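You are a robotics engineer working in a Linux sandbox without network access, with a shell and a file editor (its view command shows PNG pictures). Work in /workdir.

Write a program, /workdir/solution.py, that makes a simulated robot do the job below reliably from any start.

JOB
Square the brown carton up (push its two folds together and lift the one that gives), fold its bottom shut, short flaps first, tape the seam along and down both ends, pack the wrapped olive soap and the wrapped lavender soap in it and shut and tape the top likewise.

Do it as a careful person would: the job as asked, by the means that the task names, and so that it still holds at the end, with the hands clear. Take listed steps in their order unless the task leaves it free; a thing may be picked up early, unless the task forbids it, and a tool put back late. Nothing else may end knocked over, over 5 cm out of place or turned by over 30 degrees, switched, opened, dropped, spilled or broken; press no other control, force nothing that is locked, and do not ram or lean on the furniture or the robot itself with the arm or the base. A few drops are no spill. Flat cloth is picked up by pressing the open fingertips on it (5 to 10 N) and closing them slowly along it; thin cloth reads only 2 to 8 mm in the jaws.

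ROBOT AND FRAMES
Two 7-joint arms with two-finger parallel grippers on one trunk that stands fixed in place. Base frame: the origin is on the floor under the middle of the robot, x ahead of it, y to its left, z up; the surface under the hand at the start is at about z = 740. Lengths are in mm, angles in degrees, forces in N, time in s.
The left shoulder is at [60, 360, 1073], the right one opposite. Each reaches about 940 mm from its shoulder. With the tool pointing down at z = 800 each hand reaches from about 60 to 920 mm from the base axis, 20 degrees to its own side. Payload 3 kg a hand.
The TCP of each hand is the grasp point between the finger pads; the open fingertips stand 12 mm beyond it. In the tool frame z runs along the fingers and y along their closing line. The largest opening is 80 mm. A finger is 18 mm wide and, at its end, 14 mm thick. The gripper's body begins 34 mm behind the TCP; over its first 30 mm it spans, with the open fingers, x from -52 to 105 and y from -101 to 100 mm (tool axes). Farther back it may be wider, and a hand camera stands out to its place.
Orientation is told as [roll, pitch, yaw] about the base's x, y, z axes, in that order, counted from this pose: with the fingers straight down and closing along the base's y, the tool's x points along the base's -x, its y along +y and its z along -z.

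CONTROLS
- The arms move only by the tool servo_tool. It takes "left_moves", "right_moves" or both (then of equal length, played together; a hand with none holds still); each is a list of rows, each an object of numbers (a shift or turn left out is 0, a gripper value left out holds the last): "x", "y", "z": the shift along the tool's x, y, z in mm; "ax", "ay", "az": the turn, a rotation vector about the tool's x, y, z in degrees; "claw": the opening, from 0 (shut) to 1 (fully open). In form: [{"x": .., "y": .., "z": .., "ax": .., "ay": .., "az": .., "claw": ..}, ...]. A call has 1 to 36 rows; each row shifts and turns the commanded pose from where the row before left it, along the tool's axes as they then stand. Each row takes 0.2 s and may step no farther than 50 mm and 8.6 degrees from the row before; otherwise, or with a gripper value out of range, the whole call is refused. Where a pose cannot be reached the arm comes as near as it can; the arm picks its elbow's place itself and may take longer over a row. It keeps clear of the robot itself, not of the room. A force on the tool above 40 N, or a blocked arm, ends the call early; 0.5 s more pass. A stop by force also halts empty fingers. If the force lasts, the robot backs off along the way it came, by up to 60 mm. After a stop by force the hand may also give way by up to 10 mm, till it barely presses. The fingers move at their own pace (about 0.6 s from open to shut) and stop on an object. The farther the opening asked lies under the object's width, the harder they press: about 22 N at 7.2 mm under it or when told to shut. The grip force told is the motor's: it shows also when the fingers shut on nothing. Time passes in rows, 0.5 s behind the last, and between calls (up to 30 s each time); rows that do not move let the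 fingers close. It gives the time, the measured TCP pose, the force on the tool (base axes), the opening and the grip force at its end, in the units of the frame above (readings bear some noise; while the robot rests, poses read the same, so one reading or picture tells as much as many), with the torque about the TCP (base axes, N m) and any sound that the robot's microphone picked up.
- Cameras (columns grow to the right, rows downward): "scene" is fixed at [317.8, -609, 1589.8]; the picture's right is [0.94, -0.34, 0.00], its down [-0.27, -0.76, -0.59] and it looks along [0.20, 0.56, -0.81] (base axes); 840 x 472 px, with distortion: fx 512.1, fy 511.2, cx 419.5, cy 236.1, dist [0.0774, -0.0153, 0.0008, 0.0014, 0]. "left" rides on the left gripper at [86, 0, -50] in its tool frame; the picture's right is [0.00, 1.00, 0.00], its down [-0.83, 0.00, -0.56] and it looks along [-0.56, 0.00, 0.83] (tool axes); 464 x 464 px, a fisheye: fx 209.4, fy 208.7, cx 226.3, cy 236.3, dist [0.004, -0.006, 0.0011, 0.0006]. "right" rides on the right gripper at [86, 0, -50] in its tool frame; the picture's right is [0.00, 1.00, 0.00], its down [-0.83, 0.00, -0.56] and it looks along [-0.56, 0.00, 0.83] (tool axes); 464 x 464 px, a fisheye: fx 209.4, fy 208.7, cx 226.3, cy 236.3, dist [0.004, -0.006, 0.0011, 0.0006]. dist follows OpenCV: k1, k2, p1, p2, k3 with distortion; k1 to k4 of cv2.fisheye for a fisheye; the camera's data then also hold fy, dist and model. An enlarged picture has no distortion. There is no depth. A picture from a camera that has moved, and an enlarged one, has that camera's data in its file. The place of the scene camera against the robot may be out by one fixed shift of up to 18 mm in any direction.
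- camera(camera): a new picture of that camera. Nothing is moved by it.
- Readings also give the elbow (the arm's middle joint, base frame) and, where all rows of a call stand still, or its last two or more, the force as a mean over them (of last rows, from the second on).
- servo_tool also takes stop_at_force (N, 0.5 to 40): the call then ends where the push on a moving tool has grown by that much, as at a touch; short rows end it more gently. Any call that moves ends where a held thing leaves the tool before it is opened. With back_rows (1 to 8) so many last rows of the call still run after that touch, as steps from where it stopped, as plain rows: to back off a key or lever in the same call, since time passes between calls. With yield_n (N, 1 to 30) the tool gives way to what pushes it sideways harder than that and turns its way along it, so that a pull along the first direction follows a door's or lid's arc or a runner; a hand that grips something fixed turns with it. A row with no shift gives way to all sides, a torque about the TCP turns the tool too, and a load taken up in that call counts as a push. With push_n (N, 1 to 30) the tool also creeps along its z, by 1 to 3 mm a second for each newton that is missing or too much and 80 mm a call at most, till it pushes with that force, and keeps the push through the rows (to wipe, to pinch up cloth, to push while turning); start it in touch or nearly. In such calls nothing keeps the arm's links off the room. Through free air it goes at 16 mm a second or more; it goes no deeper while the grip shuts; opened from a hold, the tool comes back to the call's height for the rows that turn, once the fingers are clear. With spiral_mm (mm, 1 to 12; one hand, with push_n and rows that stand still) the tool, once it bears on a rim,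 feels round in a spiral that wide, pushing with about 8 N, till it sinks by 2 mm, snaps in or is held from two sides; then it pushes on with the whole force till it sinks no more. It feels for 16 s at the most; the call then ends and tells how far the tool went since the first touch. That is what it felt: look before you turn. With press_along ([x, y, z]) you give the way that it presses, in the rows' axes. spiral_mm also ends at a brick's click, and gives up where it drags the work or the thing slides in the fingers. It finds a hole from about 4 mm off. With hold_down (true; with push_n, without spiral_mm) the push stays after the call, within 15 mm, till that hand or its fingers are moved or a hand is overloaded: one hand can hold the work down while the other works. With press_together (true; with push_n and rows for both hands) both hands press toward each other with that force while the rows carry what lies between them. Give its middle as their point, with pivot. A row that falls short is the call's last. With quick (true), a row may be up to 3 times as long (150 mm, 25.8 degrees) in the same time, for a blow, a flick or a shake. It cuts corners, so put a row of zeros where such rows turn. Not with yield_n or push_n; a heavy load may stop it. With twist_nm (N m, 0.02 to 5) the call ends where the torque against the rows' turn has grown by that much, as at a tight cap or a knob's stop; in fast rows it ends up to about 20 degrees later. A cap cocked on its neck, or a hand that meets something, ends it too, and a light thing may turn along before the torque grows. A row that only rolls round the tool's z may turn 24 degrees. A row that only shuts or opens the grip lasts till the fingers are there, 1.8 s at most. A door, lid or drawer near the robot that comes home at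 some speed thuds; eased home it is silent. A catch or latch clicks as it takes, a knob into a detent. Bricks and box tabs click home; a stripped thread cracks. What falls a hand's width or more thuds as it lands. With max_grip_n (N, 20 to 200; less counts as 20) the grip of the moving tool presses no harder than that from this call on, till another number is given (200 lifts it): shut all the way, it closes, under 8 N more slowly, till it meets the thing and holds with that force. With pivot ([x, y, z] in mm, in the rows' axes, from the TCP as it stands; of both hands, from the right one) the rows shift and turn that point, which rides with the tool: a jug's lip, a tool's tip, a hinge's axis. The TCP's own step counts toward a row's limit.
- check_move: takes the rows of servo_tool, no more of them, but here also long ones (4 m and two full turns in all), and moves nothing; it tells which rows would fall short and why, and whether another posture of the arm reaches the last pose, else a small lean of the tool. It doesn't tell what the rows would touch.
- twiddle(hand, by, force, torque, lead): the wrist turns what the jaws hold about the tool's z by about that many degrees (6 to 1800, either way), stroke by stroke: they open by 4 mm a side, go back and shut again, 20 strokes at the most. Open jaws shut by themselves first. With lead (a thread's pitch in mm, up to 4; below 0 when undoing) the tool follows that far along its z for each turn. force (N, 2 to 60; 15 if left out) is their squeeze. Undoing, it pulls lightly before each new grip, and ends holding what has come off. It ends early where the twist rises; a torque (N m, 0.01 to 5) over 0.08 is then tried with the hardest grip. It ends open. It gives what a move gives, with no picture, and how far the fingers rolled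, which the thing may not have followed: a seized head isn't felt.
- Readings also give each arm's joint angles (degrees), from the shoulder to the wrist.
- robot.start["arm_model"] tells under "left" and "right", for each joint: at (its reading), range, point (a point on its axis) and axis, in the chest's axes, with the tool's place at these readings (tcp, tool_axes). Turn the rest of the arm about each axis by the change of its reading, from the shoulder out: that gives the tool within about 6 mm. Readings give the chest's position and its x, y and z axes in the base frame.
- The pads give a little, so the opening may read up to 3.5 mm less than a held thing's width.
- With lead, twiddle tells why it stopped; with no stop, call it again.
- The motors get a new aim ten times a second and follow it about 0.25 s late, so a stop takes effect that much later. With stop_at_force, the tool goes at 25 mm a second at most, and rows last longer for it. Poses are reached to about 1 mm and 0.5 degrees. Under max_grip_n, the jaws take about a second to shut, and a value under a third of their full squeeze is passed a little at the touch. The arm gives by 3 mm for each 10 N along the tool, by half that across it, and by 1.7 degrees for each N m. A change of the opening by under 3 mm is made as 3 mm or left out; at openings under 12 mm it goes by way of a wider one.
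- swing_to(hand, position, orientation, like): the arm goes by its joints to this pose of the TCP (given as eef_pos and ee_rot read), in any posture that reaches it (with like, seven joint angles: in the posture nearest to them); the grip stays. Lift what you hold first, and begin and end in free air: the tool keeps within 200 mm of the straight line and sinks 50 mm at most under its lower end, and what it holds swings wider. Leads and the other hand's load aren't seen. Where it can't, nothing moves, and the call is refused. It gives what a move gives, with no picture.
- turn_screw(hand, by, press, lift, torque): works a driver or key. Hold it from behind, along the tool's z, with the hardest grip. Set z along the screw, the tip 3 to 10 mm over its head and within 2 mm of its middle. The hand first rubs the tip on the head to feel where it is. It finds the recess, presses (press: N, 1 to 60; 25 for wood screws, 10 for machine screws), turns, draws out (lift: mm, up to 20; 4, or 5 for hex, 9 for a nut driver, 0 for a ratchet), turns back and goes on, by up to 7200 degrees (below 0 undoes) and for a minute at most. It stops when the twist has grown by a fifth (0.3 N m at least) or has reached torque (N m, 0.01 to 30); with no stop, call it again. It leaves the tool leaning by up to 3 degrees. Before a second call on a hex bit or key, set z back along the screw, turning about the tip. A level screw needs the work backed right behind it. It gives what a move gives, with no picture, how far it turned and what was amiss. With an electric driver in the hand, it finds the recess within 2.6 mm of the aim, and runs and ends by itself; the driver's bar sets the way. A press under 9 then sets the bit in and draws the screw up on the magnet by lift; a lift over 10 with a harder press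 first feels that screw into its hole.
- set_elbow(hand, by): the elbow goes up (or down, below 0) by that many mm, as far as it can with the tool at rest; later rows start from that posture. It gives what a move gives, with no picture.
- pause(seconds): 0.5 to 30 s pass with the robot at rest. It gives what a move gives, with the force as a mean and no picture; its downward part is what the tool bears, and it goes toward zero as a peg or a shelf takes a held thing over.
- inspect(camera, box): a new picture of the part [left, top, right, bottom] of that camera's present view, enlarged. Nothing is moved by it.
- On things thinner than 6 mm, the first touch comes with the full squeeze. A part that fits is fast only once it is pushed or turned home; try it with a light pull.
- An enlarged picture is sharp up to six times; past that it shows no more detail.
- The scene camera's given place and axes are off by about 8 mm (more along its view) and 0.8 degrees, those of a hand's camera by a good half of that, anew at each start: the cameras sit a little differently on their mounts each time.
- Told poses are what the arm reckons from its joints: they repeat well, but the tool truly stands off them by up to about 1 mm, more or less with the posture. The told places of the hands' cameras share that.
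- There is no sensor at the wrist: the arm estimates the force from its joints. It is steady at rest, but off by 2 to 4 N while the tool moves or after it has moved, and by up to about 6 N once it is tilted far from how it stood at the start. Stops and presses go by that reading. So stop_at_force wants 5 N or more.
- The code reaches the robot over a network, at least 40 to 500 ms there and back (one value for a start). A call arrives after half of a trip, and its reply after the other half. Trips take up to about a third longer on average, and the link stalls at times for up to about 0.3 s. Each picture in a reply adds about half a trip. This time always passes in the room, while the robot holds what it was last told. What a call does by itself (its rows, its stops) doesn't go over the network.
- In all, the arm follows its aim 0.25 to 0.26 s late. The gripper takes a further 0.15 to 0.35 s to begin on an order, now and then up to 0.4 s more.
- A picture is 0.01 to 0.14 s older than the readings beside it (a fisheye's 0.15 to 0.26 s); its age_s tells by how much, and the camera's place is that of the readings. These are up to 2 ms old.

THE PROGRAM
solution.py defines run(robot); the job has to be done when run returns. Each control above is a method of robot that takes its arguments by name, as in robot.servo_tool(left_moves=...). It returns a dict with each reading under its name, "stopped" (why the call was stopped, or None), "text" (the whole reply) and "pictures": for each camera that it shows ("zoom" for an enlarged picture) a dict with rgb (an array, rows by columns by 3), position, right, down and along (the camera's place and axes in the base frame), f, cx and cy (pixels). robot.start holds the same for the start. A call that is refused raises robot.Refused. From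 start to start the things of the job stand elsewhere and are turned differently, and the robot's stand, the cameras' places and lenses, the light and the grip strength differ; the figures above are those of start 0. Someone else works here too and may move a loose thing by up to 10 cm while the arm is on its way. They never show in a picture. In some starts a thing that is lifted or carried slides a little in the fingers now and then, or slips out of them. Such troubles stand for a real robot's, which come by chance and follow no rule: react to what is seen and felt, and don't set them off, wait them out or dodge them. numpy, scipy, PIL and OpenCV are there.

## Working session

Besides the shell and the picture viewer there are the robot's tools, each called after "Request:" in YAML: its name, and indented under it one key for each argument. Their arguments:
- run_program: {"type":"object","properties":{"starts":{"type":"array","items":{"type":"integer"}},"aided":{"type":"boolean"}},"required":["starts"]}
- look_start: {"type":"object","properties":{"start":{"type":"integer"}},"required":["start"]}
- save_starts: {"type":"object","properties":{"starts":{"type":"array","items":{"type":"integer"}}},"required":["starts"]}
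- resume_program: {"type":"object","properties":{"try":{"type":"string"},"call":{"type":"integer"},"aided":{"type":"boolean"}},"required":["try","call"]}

Start 0 reads:
clock: 0.0
left_eef_pos: [631.4, 204.9, 1001.1]
left_ee_rot: [0.0, 0.0, 0.1]
left_wrist_force: [0.0, 0.0, 0.0]
left_torque: [0.0, 0.0, 0.0]
left_width: 79.9
left_grip_force: 0.1
left_joint angles: [10.5, 11.7, 4.9, 114.1, -1.2, 54.2, 16.1]
left_elbow: [201.1, 327.0, 1365.9]
right_eef_pos: [550.6, -237.5, 1024.8]
right_ee_rot: [0.0, 0.0, 0.0]
right_wrist_force: [0.0, 0.0, 0.0]
right_torque: [0.0, 0.0, 0.0]
right_width: 79.9
right_grip_force: 0.0
right_joint angles: [8.9, -4.1, 5.0, 130.6, 0.4, 53.5, 13.6]
right_elbow: [117.9, -344.2, 1394.1]
chest position: [-0.0, 0.2, 1072.9]
chest axes: [[1.0, 0.0004, 0.0], [-0.0004, 1.0, 0.0], [0.0, 0.0, 1.0]]
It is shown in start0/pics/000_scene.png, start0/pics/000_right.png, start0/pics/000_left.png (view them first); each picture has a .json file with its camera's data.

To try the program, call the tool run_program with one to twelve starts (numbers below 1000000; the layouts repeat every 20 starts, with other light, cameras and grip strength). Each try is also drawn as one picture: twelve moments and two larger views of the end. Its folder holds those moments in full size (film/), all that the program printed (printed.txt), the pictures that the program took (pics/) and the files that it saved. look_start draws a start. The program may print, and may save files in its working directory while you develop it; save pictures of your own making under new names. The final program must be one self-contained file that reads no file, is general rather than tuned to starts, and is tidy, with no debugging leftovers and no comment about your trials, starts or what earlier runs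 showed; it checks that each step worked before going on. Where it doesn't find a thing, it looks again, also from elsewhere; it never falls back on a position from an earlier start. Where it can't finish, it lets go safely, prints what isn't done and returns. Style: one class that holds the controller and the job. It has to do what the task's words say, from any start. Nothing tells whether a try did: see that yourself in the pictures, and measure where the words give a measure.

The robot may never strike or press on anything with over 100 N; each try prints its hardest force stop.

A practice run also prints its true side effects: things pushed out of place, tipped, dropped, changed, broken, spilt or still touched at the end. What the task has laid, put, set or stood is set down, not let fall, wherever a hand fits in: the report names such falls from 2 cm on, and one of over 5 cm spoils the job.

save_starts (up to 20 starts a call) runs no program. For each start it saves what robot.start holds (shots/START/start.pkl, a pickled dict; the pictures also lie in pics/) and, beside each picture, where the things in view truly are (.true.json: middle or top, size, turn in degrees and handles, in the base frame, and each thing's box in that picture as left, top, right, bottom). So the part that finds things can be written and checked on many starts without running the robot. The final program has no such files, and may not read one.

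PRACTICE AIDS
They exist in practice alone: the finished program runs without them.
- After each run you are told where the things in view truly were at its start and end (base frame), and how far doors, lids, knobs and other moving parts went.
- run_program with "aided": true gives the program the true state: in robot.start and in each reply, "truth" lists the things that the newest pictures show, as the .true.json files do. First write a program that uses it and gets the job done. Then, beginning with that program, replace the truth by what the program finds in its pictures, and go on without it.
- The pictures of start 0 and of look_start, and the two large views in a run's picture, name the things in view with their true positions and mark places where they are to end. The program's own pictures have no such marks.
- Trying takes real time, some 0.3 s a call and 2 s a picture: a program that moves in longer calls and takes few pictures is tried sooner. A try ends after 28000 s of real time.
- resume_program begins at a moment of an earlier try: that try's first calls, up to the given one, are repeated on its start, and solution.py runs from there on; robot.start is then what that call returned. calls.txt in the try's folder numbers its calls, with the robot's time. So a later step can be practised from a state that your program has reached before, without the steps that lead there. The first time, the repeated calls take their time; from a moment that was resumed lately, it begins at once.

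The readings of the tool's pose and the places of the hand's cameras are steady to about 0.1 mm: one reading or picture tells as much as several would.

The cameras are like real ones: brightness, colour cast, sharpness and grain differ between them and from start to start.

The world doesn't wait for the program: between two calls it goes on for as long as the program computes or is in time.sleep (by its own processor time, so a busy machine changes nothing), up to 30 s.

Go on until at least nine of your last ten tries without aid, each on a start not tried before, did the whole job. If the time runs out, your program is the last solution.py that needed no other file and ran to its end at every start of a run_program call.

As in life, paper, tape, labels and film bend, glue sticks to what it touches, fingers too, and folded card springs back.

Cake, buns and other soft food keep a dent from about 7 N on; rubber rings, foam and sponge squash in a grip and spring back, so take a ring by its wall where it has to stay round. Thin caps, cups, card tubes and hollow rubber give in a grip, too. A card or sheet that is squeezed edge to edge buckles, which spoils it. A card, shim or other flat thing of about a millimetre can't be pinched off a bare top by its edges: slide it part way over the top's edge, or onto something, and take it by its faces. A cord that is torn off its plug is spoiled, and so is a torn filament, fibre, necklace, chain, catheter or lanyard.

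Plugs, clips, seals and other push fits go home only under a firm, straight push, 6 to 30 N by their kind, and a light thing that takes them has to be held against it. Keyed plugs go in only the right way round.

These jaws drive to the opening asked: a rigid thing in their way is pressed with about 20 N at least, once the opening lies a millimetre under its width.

```bash
cd /workdir && ls -laR . | head -50 && cat start0/pics/*.json && nproc && free -g && python3 -c "import numpy, scipy, cv2, PIL; print(numpy.__version__, scipy.__version__, cv2.__version__, PIL.__version__)"; python3 --version
```

```text
.:
total 16
drwxr-xr-x  4 agent agent 4096 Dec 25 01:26 .
drwxr-xr-x 22 root  root  4096 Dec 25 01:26 ..
drwxr-xr-x  2 agent agent 4096 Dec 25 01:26 pics
drwxr-xr-x  3 agent agent 4096 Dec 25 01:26 start0

./pics:
total 8
drwxr-xr-x 2 agent agent 4096 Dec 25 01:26 .
drwxr-xr-x 4 agent agent 4096 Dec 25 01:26 ..

./start0:
total 12
drwxr-xr-x 3 agent agent 4096 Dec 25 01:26 .
drwxr-xr-x 4 agent agent 4096 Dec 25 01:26 ..
drwxr-xr-x 2 agent agent 4096 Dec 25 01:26 pics

./start0/pics:
total 1252
drwxr-xr-x 2 agent agent   4096 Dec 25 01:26 .
drwxr-xr-x 3 agent agent   4096 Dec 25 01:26 ..
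-rw-r--r-- 1 agent agent    265 Jan  1  1970 000_left.json
-rw-r--r-- 1 agent agent 286408 Jan  1  1970 000_left.png
-rw-r--r-- 1 agent agent    263 Jan  1  1970 000_right.json
-rw-r--r-- 1 agent agent 322075 Jan  1  1970 000_right.png
-rw-r--r-- 1 agent agent    274 Jan  1  1970 000_scene.json
-rw-r--r-- 1 agent agent 649316 Jan  1  1970 000_scene.png
{"position": [544.1, 203.9, 1052.2], "right": [-0.0016, 1.0, 0.0019], "down": [0.827, 0.0003, 0.5621], "along": [0.5621, 0.0025, -0.827], "f": 209.4, "cx": 226.3, "cy": 236.3, "fy": 208.7, "dist": [0.004, -0.006, 0.0011, 0.0006], "model": "fisheye", "age_s": 0.212}{"position": [464.5, -237.4, 1073.9], "right": [-0.0016, 1.0, 0.0024], "down": [0.827, 0.0, 0.5623], "along": [0.5623, 0.0029, -0.827], "f": 209.4, "cx": 226.3, "cy": 236.3, "fy": 208.7, "dist": [0.004, -0.006, 0.0011, 0.0006], "model": "fisheye", "age_s": 0.212}{"position": [317.8, -609.0, 1589.8], "right": [0.9412, -0.3379, 0.0], "down": [-0.2727, -0.7596, -0.5905], "along": [0.1995, 0.5558, -0.807], "f": 512.1, "cx": 419.5, "cy": 236.1, "fy": 511.2, "dist": [0.0774, -0.0153, 0.0008, 0.0014, 0], "model": "radial", "age_s": 0.042}2
               total        used        free      shared  buff/cache   available
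Mem:               3           0           3           0           0           3
Swap:              0           0           0
2.3.5 1.16.1 4.12.0 12.3.0
Python 3.13.15
```

View /workdir/start0/pics/000_scene.png

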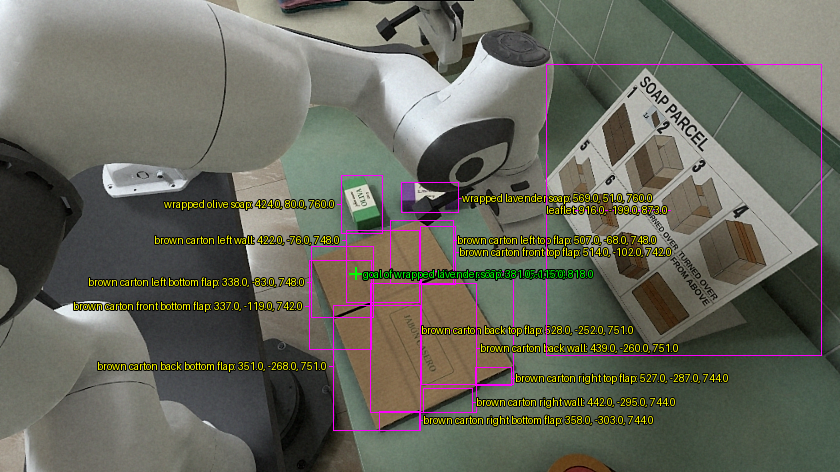

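View /workdir/start0/pics/000_right.png

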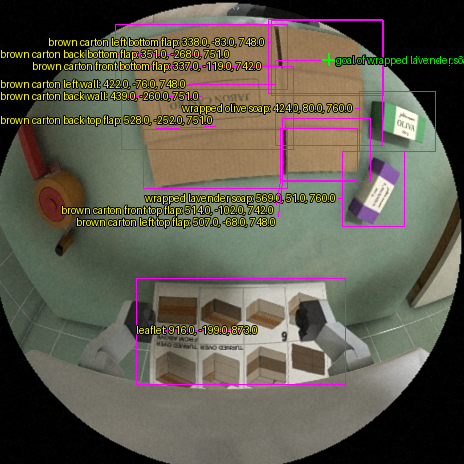

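View /workdir/start0/pics/000_left.png

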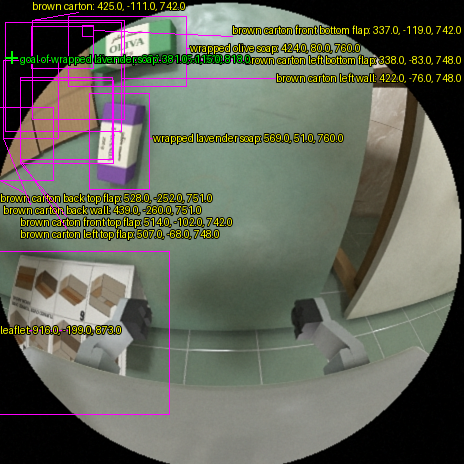

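Request:
save_starts:
  starts: [0,1,2,3,4,5,6,7,8,9,10,11,12,13,14,15,16,17,18,19]

```text
shots/0: start.pkl, pics/000_scene.true.json, pics/000_right.true.json, pics/000_left.true.json
shots/1: start.pkl, pics/000_scene.true.json, pics/000_right.true.json, pics/000_left.true.json
shots/2: start.pkl, pics/000_scene.true.json, pics/000_right.true.json, pics/000_left.true.json
shots/3: start.pkl, pics/000_scene.true.json, pics/000_right.true.json, pics/000_left.true.json
shots/4: start.pkl, pics/000_scene.true.json, pics/000_right.true.json, pics/000_left.true.json
shots/5: start.pkl, pics/000_scene.true.json, pics/000_right.true.json, pics/000_left.true.json
shots/6: start.pkl, pics/000_scene.true.json, pics/000_right.true.json, pics/000_left.true.json
shots/7: start.pkl, pics/000_scene.true.json, pics/000_right.true.json, pics/000_left.true.json
shots/8: start.pkl, pics/000_scene.true.json, pics/000_right.true.json, pics/000_left.true.json
shots/9: start.pkl, pics/000_scene.true.json, pics/000_right.true.json, pics/000_left.true.json
shots/10: start.pkl, pics/000_scene.true.json, pics/000_right.true.json, pics/000_left.true.json
shots/11: start.pkl, pics/000_scene.true.json, pics/000_right.true.json, pics/000_left.true.json
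shots/12: start.pkl, pics/000_scene.true.json, pics/000_right.true.json, pics/000_left.true.json
shots/13: start.pkl, pics/000_scene.true.json, pics/000_right.true.json, pics/000_left.true.json
shots/14: start.pkl, pics/000_scene.true.json, pics/000_right.true.json, pics/000_left.true.json
shots/15: start.pkl, pics/000_scene.true.json, pics/000_right.true.json, pics/000_left.true.json
shots/16: start.pkl, pics/000_scene.true.json, pics/000_right.true.json, pics/000_left.true.json
shots/17: start.pkl, pics/000_scene.true.json, pics/000_right.true.json, pics/000_left.true.json
shots/18: start.pkl, pics/000_scene.true.json, pics/000_right.true.json, pics/000_left.true.json
shots/19: start.pkl, pics/000_scene.true.json, pics/000_right.true.json, pics/000_left.true.json
```

```bash
cd /workdir && ls -R shots/0 && python3 -c "
import pickle,json
s=pickle.load(open('shots/0/start.pkl','rb'))
for k,v in s.items():
    if k=='pictures':
        for c,p in v.items(): print(c,{a:(b if a!='rgb' else b.shape) for a,b in p.items()})
    else: print(k,':',v)
for c in ['scene','right','left']:
    print(c)
    t=json.load(open(f'shots/0/pics/000_{c}.true.json'))
    if isinstance(t,list):
        for x in t: print(x)
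    else: print(t)
"
```

```text
shots/0:
pics
start.pkl

shots/0/pics:
000_left.json
000_left.png
000_left.true.json
000_right.json
000_right.png
000_right.true.json
000_scene.json
000_scene.png
000_scene.true.json
stopped : None
text : clock: 0.0
left_eef_pos: [631.4, 204.9, 1001.1]
left_ee_rot: [0.0, 0.0, 0.1]
left_wrist_force: [0.0, 0.0, 0.0]
left_torque: [0.0, 0.0, 0.0]
left_width: 79.9
left_grip_force: 0.1
left_joint angles: [10.5, 11.7, 4.9, 114.1, -1.2, 54.2, 16.1]
left_elbow: [201.1, 327.0, 1365.9]
right_eef_pos: [550.6, -237.5, 1024.8]
right_ee_rot: [0.0, 0.0, 0.0]
right_wrist_force: [0.0, 0.0, 0.0]
right_torque: [0.0, 0.0, 0.0]
right_width: 79.9
right_grip_force: 0.0
right_joint angles: [8.9, -4.1, 5.0, 130.6, 0.4, 53.5, 13.6]
right_elbow: [117.9, -344.2, 1394.1]
chest position: [-0.0, 0.2, 1072.9]
chest axes: [[1.0, 0.0004, 0.0], [-0.0004, 1.0, 0.0], [0.0, 0.0, 1.0]]
clock : 0.0
left_eef_pos : [631.4, 204.9, 1001.1]
left_ee_rot : [0.0, 0.0, 0.1]
left_wrist_force : [0.0, 0.0, 0.0]
left_torque : [0.0, 0.0, 0.0]
left_width : 79.9
left_grip_force : 0.1
left_joint angles : [10.5, 11.7, 4.9, 114.1, -1.2, 54.2, 16.1]
left_elbow : [201.1, 327.0, 1365.9]
right_eef_pos : [550.6, -237.5, 1024.8]
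right_ee_rot : [0.0, 0.0, 0.0]
right_wrist_force : [0.0, 0.0, 0.0]
right_torque : [0.0, 0.0, 0.0]
right_width : 79.9
right_grip_force : 0.0
right_joint angles : [8.9, -4.1, 5.0, 130.6, 0.4, 53.5, 13.6]
right_elbow : [117.9, -344.2, 1394.1]
chest position : [-0.0, 0.2, 1072.9]
chest axes : [[1.0, 0.0004, 0.0], [-0.0004, 1.0, 0.0], [0.0, 0.0, 1.0]]
scene {'position': array([ 317.8, -609. , 1589.8]), 'right': array([ 0.9412, -0.3379,  0.    ]), 'down': array([-0.2727, -0.7596, -0.5905]), 'along': array([ 0.1995,  0.5558, -0.807 ]), 'f': 512.1, 'cx': 419.5, 'cy': 236.1, 'fy': 511.2, 'dist': array([ 0.0774, -0.0153,  0.0008,  0.0014,  0.    ]), 'model': 'radial', 'age_s': 0.042, 'rgb': (472, 840, 3)}
right {'position': array([ 464.5, -237.4, 1073.9]), 'right': array([-0.0016,  1.    ,  0.0024]), 'down': array([0.827 , 0.    , 0.5623]), 'along': array([ 0.5623,  0.0029, -0.827 ]), 'f': 209.4, 'cx': 226.3, 'cy': 236.3, 'fy': 208.7, 'dist': array([ 0.004 , -0.006 ,  0.0011,  0.0006]), 'model': 'fisheye', 'age_s': 0.212, 'rgb': (464, 464, 3)}
left {'position': array([ 544.1,  203.9, 1052.2]), 'right': array([-0.0016,  1.    ,  0.0019]), 'down': array([8.270e-01, 3.000e-04, 5.621e-01]), 'along': array([ 0.5621,  0.0025, -0.827 ]), 'f': 209.4, 'cx': 226.3, 'cy': 236.3, 'fy': 208.7, 'dist': array([ 0.004 , -0.006 ,  0.0011,  0.0006]), 'model': 'fisheye', 'age_s': 0.212, 'rgb': (464, 464, 3)}
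arm_model : {'left': {'at': [10.54, 11.72, 4.89, 114.14, -1.2, 54.21, 16.06], 'range': [[-164.0, 164.0], [-99.0, 99.0], [-164.0, 164.0], [6.0, 174.0], [-164.0, 164.0], [-33.0, 179.0], [-209.0, 119.0]], 'point': [[60.0, 360.0, 0.0], [60.0, 360.0, 0.0], [123.1, 348.3, 309.4], [200.9, 326.6, 292.7], [547.1, 228.9, 135.0], [547.1, 228.9, 135.0], [631.6, 204.6, 27.9]], 'axis': [[0.0, 0.0, -1.0], [0.1829, 0.9831, 0.0], [-0.1996, 0.0371, -0.9792], [0.2643, 0.9643, -0.0173], [-0.7794, 0.2241, 0.5851], [0.2761, 0.9611, -0.0003], [0.0003, 0.0002, 1.0]], 'slides': [False, False, False, False, False, False, False], 'tcp': [631.6, 204.6, -72.1], 'tool_axes': [[-1.0, -0.0006, 0.0003], [-0.0006, 1.0, -0.0002], [-0.0003, -0.0002, -1.0]]}, 'right': {'at': [8.9, -4.08, 5.04, 130.59, 0.45, 53.49, 13.63], 'range': [[-164.0, 164.0], [-99.0, 99.0], [-164.0, 164.0], [6.0, 174.0], [-164.0, 164.0], [-33.0, 179.0], [-209.0, 119.0]], 'point': [[60.0, -360.0, 0.0], [60.0, -360.0, 0.0], [37.8, -363.5, 315.2], [117.6, -343.6, 321.0], [465.1, -258.6, 158.8], [465.1, -258.6, 158.8], [550.5, -237.8, 51.8]], 'axis': [[0.0, 0.0, 1.0], [-0.1547, 0.988, 0.0], [-0.0703, -0.011, 0.9975], [-0.2406, 0.9706, -0.0062], [0.7809, 0.1898, -0.5952], [-0.2361, 0.9717, 0.0], [-0.0003, 0.0, -1.0]], 'slides': [False, False, False, False, False, False, False], 'tcp': [550.5, -237.8, -48.2], 'tool_axes': [[-1.0, -0.0004, 0.0003], [-0.0004, 1.0, 0.0], [-0.0003, 0.0, -1.0]]}}
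scene
{'time_s': 0.0, 'things': [{'name': 'brown carton', 'centre': [425.0, -111.0, 742.0], 'size': [220.0, 101.0, 4.0], 'yaw': -85.0, 'tilt': 0, 'foot_top_z': [740.0, 743.0]}, {'name': 'wrapped olive soap', 'centre': [424.0, 80.0, 760.0], 'size': [120.0, 52.0, 40.0], 'yaw': 91.0, 'tilt': 0, 'foot_top_z': [740.0, 780.0], 'box': [341, 175, 382, 233]}, {'name': 'brown carton inside', 'top': [381.0, -115.0, 818.0], 'size': [208.0, 138.0], 'yaw': -85.0}, {'name': 'wrapped lavender soap', 'centre': [569.0, 51.0, 760.0], 'size': [120.0, 52.0, 40.0], 'yaw': -17.0, 'tilt': 0, 'foot_top_z': [740.0, 780.0], 'box': [401, 182, 458, 212]}, {'name': 'brown carton back top flap', 'centre': [528.0, -252.0, 751.0], 'handles': [[557.0, -249.0, 751.0]], 'moves': 'turns', 'axis': [-0.09, 1.0, 0.0], 'pivot': [489.0, -255.0, 751.0], 'now': 0.0, 'shut_open': [90.0, 0.0], 'box': [421, 271, 513, 384]}, {'name': 'brown carton right top flap', 'centre': [527.0, -287.0, 744.0], 'handles': [[556.0, -284.0, 744.0]], 'moves': 'turns', 'axis': [0.09, -1.0, 0.03], 'pivot': [489.0, -291.0, 744.0], 'now': -0.0, 'shut_open': [90.0, 0.0], 'box': [475, 367, 511, 385]}, {'name': 'brown carton back wall', 'centre': [439.0, -260.0, 751.0], 'moves': 'turns', 'axis': [-1.0, -0.09, 0.0], 'pivot': [449.0, -369.0, 749.0], 'now': 178.0, 'shut_open': [90.0, 0.0], 'box': [370, 283, 476, 412]}, {'name': 'brown carton right wall', 'centre': [442.0, -295.0, 744.0], 'moves': 'turns', 'axis': [-1.0, -0.09, 0.0], 'pivot': [435.0, -220.0, 743.0], 'now': 2.0, 'shut_open': [90.0, 0.0], 'box': [423, 388, 472, 412]}, {'name': 'brown carton front top flap', 'centre': [514.0, -102.0, 742.0], 'handles': [[543.0, -100.0, 742.0]], 'moves': 'turns', 'axis': [0.09, -1.0, 0.0], 'pivot': [476.0, -106.0, 742.0], 'now': 0.0, 'shut_open': [90.0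, 0.0], 'box': [420, 226, 455, 284]}, {'name': 'brown carton left top flap', 'centre': [507.0, -68.0, 748.0], 'handles': [[536.0, -65.0, 748.0]], 'moves': 'turns', 'axis': [-0.09, 1.0, -0.03], 'pivot': [469.0, -71.0, 748.0], 'now': 0.0, 'shut_open': [90.0, 0.0], 'box': [390, 220, 453, 283]}, {'name': 'brown carton back bottom flap', 'centre': [351.0, -268.0, 751.0], 'handles': [[324.0, -306.0, 751.0]], 'moves': 'turns', 'axis': [0.09, -1.0, 0.0], 'pivot': [389.0, -264.0, 751.0], 'now': 0.0, 'shut_open': [90.0, 0.0], 'box': [333, 305, 420, 430]}, {'name': 'brown carton left wall', 'centre': [422.0, -76.0, 748.0], 'moves': 'turns', 'axis': [-1.0, -0.09, 0.0], 'pivot': [429.0, -150.0, 749.0], 'now': 2.0, 'shut_open': [90.0, 0.0], 'box': [346, 230, 419, 302]}, {'name': 'brown carton right bottom flap', 'centre': [358.0, -303.0, 744.0], 'handles': [[326.0, -281.0, 744.0]], 'moves': 'turns', 'axis': [-0.09, 1.0, -0.03], 'pivot': [396.0, -299.0, 744.0], 'now': -0.0, 'shut_open': [90.0, 0.0], 'box': [379, 411, 419, 430]}, {'name': 'brown carton front bottom flap', 'centre': [337.0, -119.0, 742.0], 'handles': [[304.0, -86.0, 742.0]], 'moves': 'turns', 'axis': [-0.09, 1.0, 0.0], 'pivot': [375.0, -115.0, 742.0], 'now': 0.0, 'shut_open': [90.0, 0.0], 'box': [309, 260, 371, 349]}, {'name': 'brown carton left bottom flap', 'centre': [338.0, -83.0, 748.0], 'handles': [[310.0, -110.0, 749.0]], 'moves': 'turns', 'axis': [0.09, -1.0, 0.03], 'pivot': [376.0, -80.0, 748.0], 'now': 0.0, 'shut_open': [90.0, 0.0], 'box': [311, 246, 373, 317]}, {'name': 'leaflet', 'centre': [916.0, -199.0, 873.0], 'size': [420.0, 193.0, 265.0], 'yaw': -92.0, 'tilt': 0, 'foot_top_z': [740.0, 1005.0], 'box': [546, 64, 821, 355]}]}
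right
{'time_s': 0.0, 'things': [{'name': 'brown carton', 'centre': [425.0, -111.0, 742.0], 'size': [220.0, 101.0, 4.0], 'yaw': -85.0, 'tilt': 0, 'foot_top_z': [740.0, 743.0]}, {'name': 'wrapped olive soap', 'centre': [424.0, 80.0, 760.0], 'size': [120.0, 52.0, 40.0], 'yaw': 91.0, 'tilt': 0, 'foot_top_z': [740.0, 780.0], 'box': [359, 91, 435, 151]}, {'name': 'brown carton inside', 'top': [381.0, -115.0, 818.0], 'size': [208.0, 138.0], 'yaw': -85.0}, {'name': 'wrapped lavender soap', 'centre': [569.0, 51.0, 760.0], 'size': [120.0, 52.0, 40.0], 'yaw': -17.0, 'tilt': 0, 'foot_top_z': [740.0, 780.0], 'box': [342, 151, 404, 226]}, {'name': 'brown carton back top flap', 'centre': [528.0, -252.0, 751.0], 'handles': [[557.0, -249.0, 751.0]], 'moves': 'turns', 'axis': [-0.09, 1.0, 0.0], 'pivot': [489.0, -255.0, 751.0], 'now': 0.0, 'shut_open': [90.0, 0.0], 'box': [143, 129, 287, 188]}, {'name': 'brown carton right top flap', 'centre': [527.0, -287.0, 744.0], 'handles': [[556.0, -284.0, 744.0]], 'moves': 'turns', 'axis': [0.09, -1.0, 0.03], 'pivot': [489.0, -291.0, 744.0], 'now': -0.0, 'shut_open': [90.0, 0.0]}, {'name': 'brown carton back wall', 'centre': [439.0, -260.0, 751.0], 'moves': 'turns', 'axis': [-1.0, -0.09, 0.0], 'pivot': [449.0, -369.0, 749.0], 'now': 178.0, 'shut_open': [90.0, 0.0], 'box': [121, 66, 293, 149]}, {'name': 'brown carton right wall', 'centre': [442.0, -295.0, 744.0], 'moves': 'turns', 'axis': [-1.0, -0.09, 0.0], 'pivot': [435.0, -220.0, 743.0], 'now': 2.0, 'shut_open': [90.0, 0.0]}, {'name': 'brown carton front top flap', 'centre': [514.0, -102.0, 742.0], 'handles': [[543.0, -100.0, 742.0]], 'moves': 'turns', 'axis': [0.09, -1.0, 0.0], 'pivot': [476.0, -106.0, 742.0], 'now': 0.0, 'shut_open': [90.0, 0.0], 'box': [280, 128, 357, 180]}, {'name': 'brown carton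 left top flap', 'centre': [507.0, -68.0, 748.0], 'handles': [[536.0, -65.0, 748.0]], 'moves': 'turns', 'axis': [-0.09, 1.0, -0.03], 'pivot': [469.0, -71.0, 748.0], 'now': 0.0, 'shut_open': [90.0, 0.0], 'box': [282, 118, 370, 181]}, {'name': 'brown carton back bottom flap', 'centre': [351.0, -268.0, 751.0], 'handles': [[324.0, -306.0, 751.0]], 'moves': 'turns', 'axis': [0.09, -1.0, 0.0], 'pivot': [389.0, -264.0, 751.0], 'now': 0.0, 'shut_open': [90.0, 0.0], 'box': [115, 24, 287, 89]}, {'name': 'brown carton left wall', 'centre': [422.0, -76.0, 748.0], 'moves': 'turns', 'axis': [-1.0, -0.09, 0.0], 'pivot': [429.0, -150.0, 749.0], 'now': 2.0, 'shut_open': [90.0, 0.0], 'box': [275, 60, 382, 145]}, {'name': 'brown carton right bottom flap', 'centre': [358.0, -303.0, 744.0], 'handles': [[326.0, -281.0, 744.0]], 'moves': 'turns', 'axis': [-0.09, 1.0, -0.03], 'pivot': [396.0, -299.0, 744.0], 'now': -0.0, 'shut_open': [90.0, 0.0]}, {'name': 'brown carton front bottom flap', 'centre': [337.0, -119.0, 742.0], 'handles': [[304.0, -86.0, 742.0]], 'moves': 'turns', 'axis': [-0.09, 1.0, 0.0], 'pivot': [375.0, -115.0, 742.0], 'now': 0.0, 'shut_open': [90.0, 0.0], 'box': [268, 19, 382, 93]}, {'name': 'brown carton left bottom flap', 'centre': [338.0, -83.0, 748.0], 'handles': [[310.0, -110.0, 749.0]], 'moves': 'turns', 'axis': [0.09, -1.0, 0.03], 'pivot': [376.0, -80.0, 748.0], 'now': 0.0, 'shut_open': [90.0, 0.0], 'box': [271, 20, 383, 95]}, {'name': 'leaflet', 'centre': [916.0, -199.0, 873.0], 'size': [420.0, 193.0, 265.0], 'yaw': -92.0, 'tilt': 0, 'foot_top_z': [740.0, 1005.0], 'box': [136, 278, 345, 384]}]}
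left
{'time_s': 0.0, 'things': [{'name': 'brown carton', 'centre': [425.0, -111.0, 742.0], 'size': [220.0, 101.0, 4.0], 'yaw': -85.0, 'tilt': 0, 'foot_top_z': [740.0, 743.0], 'box': [32, 20, 124, 119]}, {'name': 'wrapped olive soap', 'centre': [424.0, 80.0, 760.0], 'size': [120.0, 52.0, 40.0], 'yaw': 91.0, 'tilt': 0, 'foot_top_z': [740.0, 780.0], 'box': [68, 16, 186, 86]}, {'name': 'brown carton inside', 'top': [381.0, -115.0, 818.0], 'size': [208.0, 138.0], 'yaw': -85.0}, {'name': 'wrapped lavender soap', 'centre': [569.0, 51.0, 760.0], 'size': [120.0, 52.0, 40.0], 'yaw': -17.0, 'tilt': 0, 'foot_top_z': [740.0, 780.0], 'box': [89, 93, 149, 189]}, {'name': 'brown carton back top flap', 'centre': [528.0, -252.0, 751.0], 'handles': [[557.0, -249.0, 751.0]], 'moves': 'turns', 'axis': [-0.09, 1.0, 0.0], 'pivot': [489.0, -255.0, 751.0], 'now': 0.0, 'shut_open': [90.0, 0.0], 'box': [-7, 107, 53, 180]}, {'name': 'brown carton right top flap', 'centre': [527.0, -287.0, 744.0], 'handles': [[556.0, -284.0, 744.0]], 'moves': 'turns', 'axis': [0.09, -1.0, 0.03], 'pivot': [489.0, -291.0, 744.0], 'now': -0.0, 'shut_open': [90.0, 0.0]}, {'name': 'brown carton back wall', 'centre': [439.0, -260.0, 751.0], 'moves': 'turns', 'axis': [-1.0, -0.09, 0.0], 'pivot': [449.0, -369.0, 749.0], 'now': 178.0, 'shut_open': [90.0, 0.0], 'box': [3, 60, 58, 138]}, {'name': 'brown carton right wall', 'centre': [442.0, -295.0, 744.0], 'moves': 'turns', 'axis': [-1.0, -0.09, 0.0], 'pivot': [435.0, -220.0, 743.0], 'now': 2.0, 'shut_open': [90.0, 0.0]}, {'name': 'brown carton front top flap', 'centre': [514.0, -102.0, 742.0], 'handles': [[543.0, -100.0, 742.0]], 'moves': 'turns', 'axis': [0.09, -1.0, 0.0], 'pivot': [476.0, -106.0, 742.0], 'now': 0.0, 'shut_open': [90.0, 0.0], 'box': [20, 80, 113, 163]}, {'name':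 'brown carton left top flap', 'centre': [507.0, -68.0, 748.0], 'handles': [[536.0, -65.0, 748.0]], 'moves': 'turns', 'axis': [-0.09, 1.0, -0.03], 'pivot': [469.0, -71.0, 748.0], 'now': 0.0, 'shut_open': [90.0, 0.0], 'box': [20, 77, 112, 159]}, {'name': 'brown carton back bottom flap', 'centre': [351.0, -268.0, 751.0], 'handles': [[324.0, -306.0, 751.0]], 'moves': 'turns', 'axis': [0.09, -1.0, 0.0], 'pivot': [389.0, -264.0, 751.0], 'now': 0.0, 'shut_open': [90.0, 0.0]}, {'name': 'brown carton left wall', 'centre': [422.0, -76.0, 748.0], 'moves': 'turns', 'axis': [-1.0, -0.09, 0.0], 'pivot': [429.0, -150.0, 749.0], 'now': 2.0, 'shut_open': [90.0, 0.0], 'box': [5, 22, 121, 131]}, {'name': 'brown carton right bottom flap', 'centre': [358.0, -303.0, 744.0], 'handles': [[326.0, -281.0, 744.0]], 'moves': 'turns', 'axis': [-0.09, 1.0, -0.03], 'pivot': [396.0, -299.0, 744.0], 'now': -0.0, 'shut_open': [90.0, 0.0]}, {'name': 'brown carton front bottom flap', 'centre': [337.0, -119.0, 742.0], 'handles': [[304.0, -86.0, 742.0]], 'moves': 'turns', 'axis': [-0.09, 1.0, 0.0], 'pivot': [375.0, -115.0, 742.0], 'now': 0.0, 'shut_open': [90.0, 0.0], 'box': [82, 25, 93, 36]}, {'name': 'brown carton left bottom flap', 'centre': [338.0, -83.0, 748.0], 'handles': [[310.0, -110.0, 749.0]], 'moves': 'turns', 'axis': [0.09, -1.0, 0.03], 'pivot': [376.0, -80.0, 748.0], 'now': 0.0, 'shut_open': [90.0, 0.0], 'box': [31, 26, 93, 68]}, {'name': 'leaflet', 'centre': [916.0, -199.0, 873.0], 'size': [420.0, 193.0, 265.0], 'yaw': -92.0, 'tilt': 0, 'foot_top_z': [740.0, 1005.0], 'box': [-11, 251, 169, 414]}]}
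```

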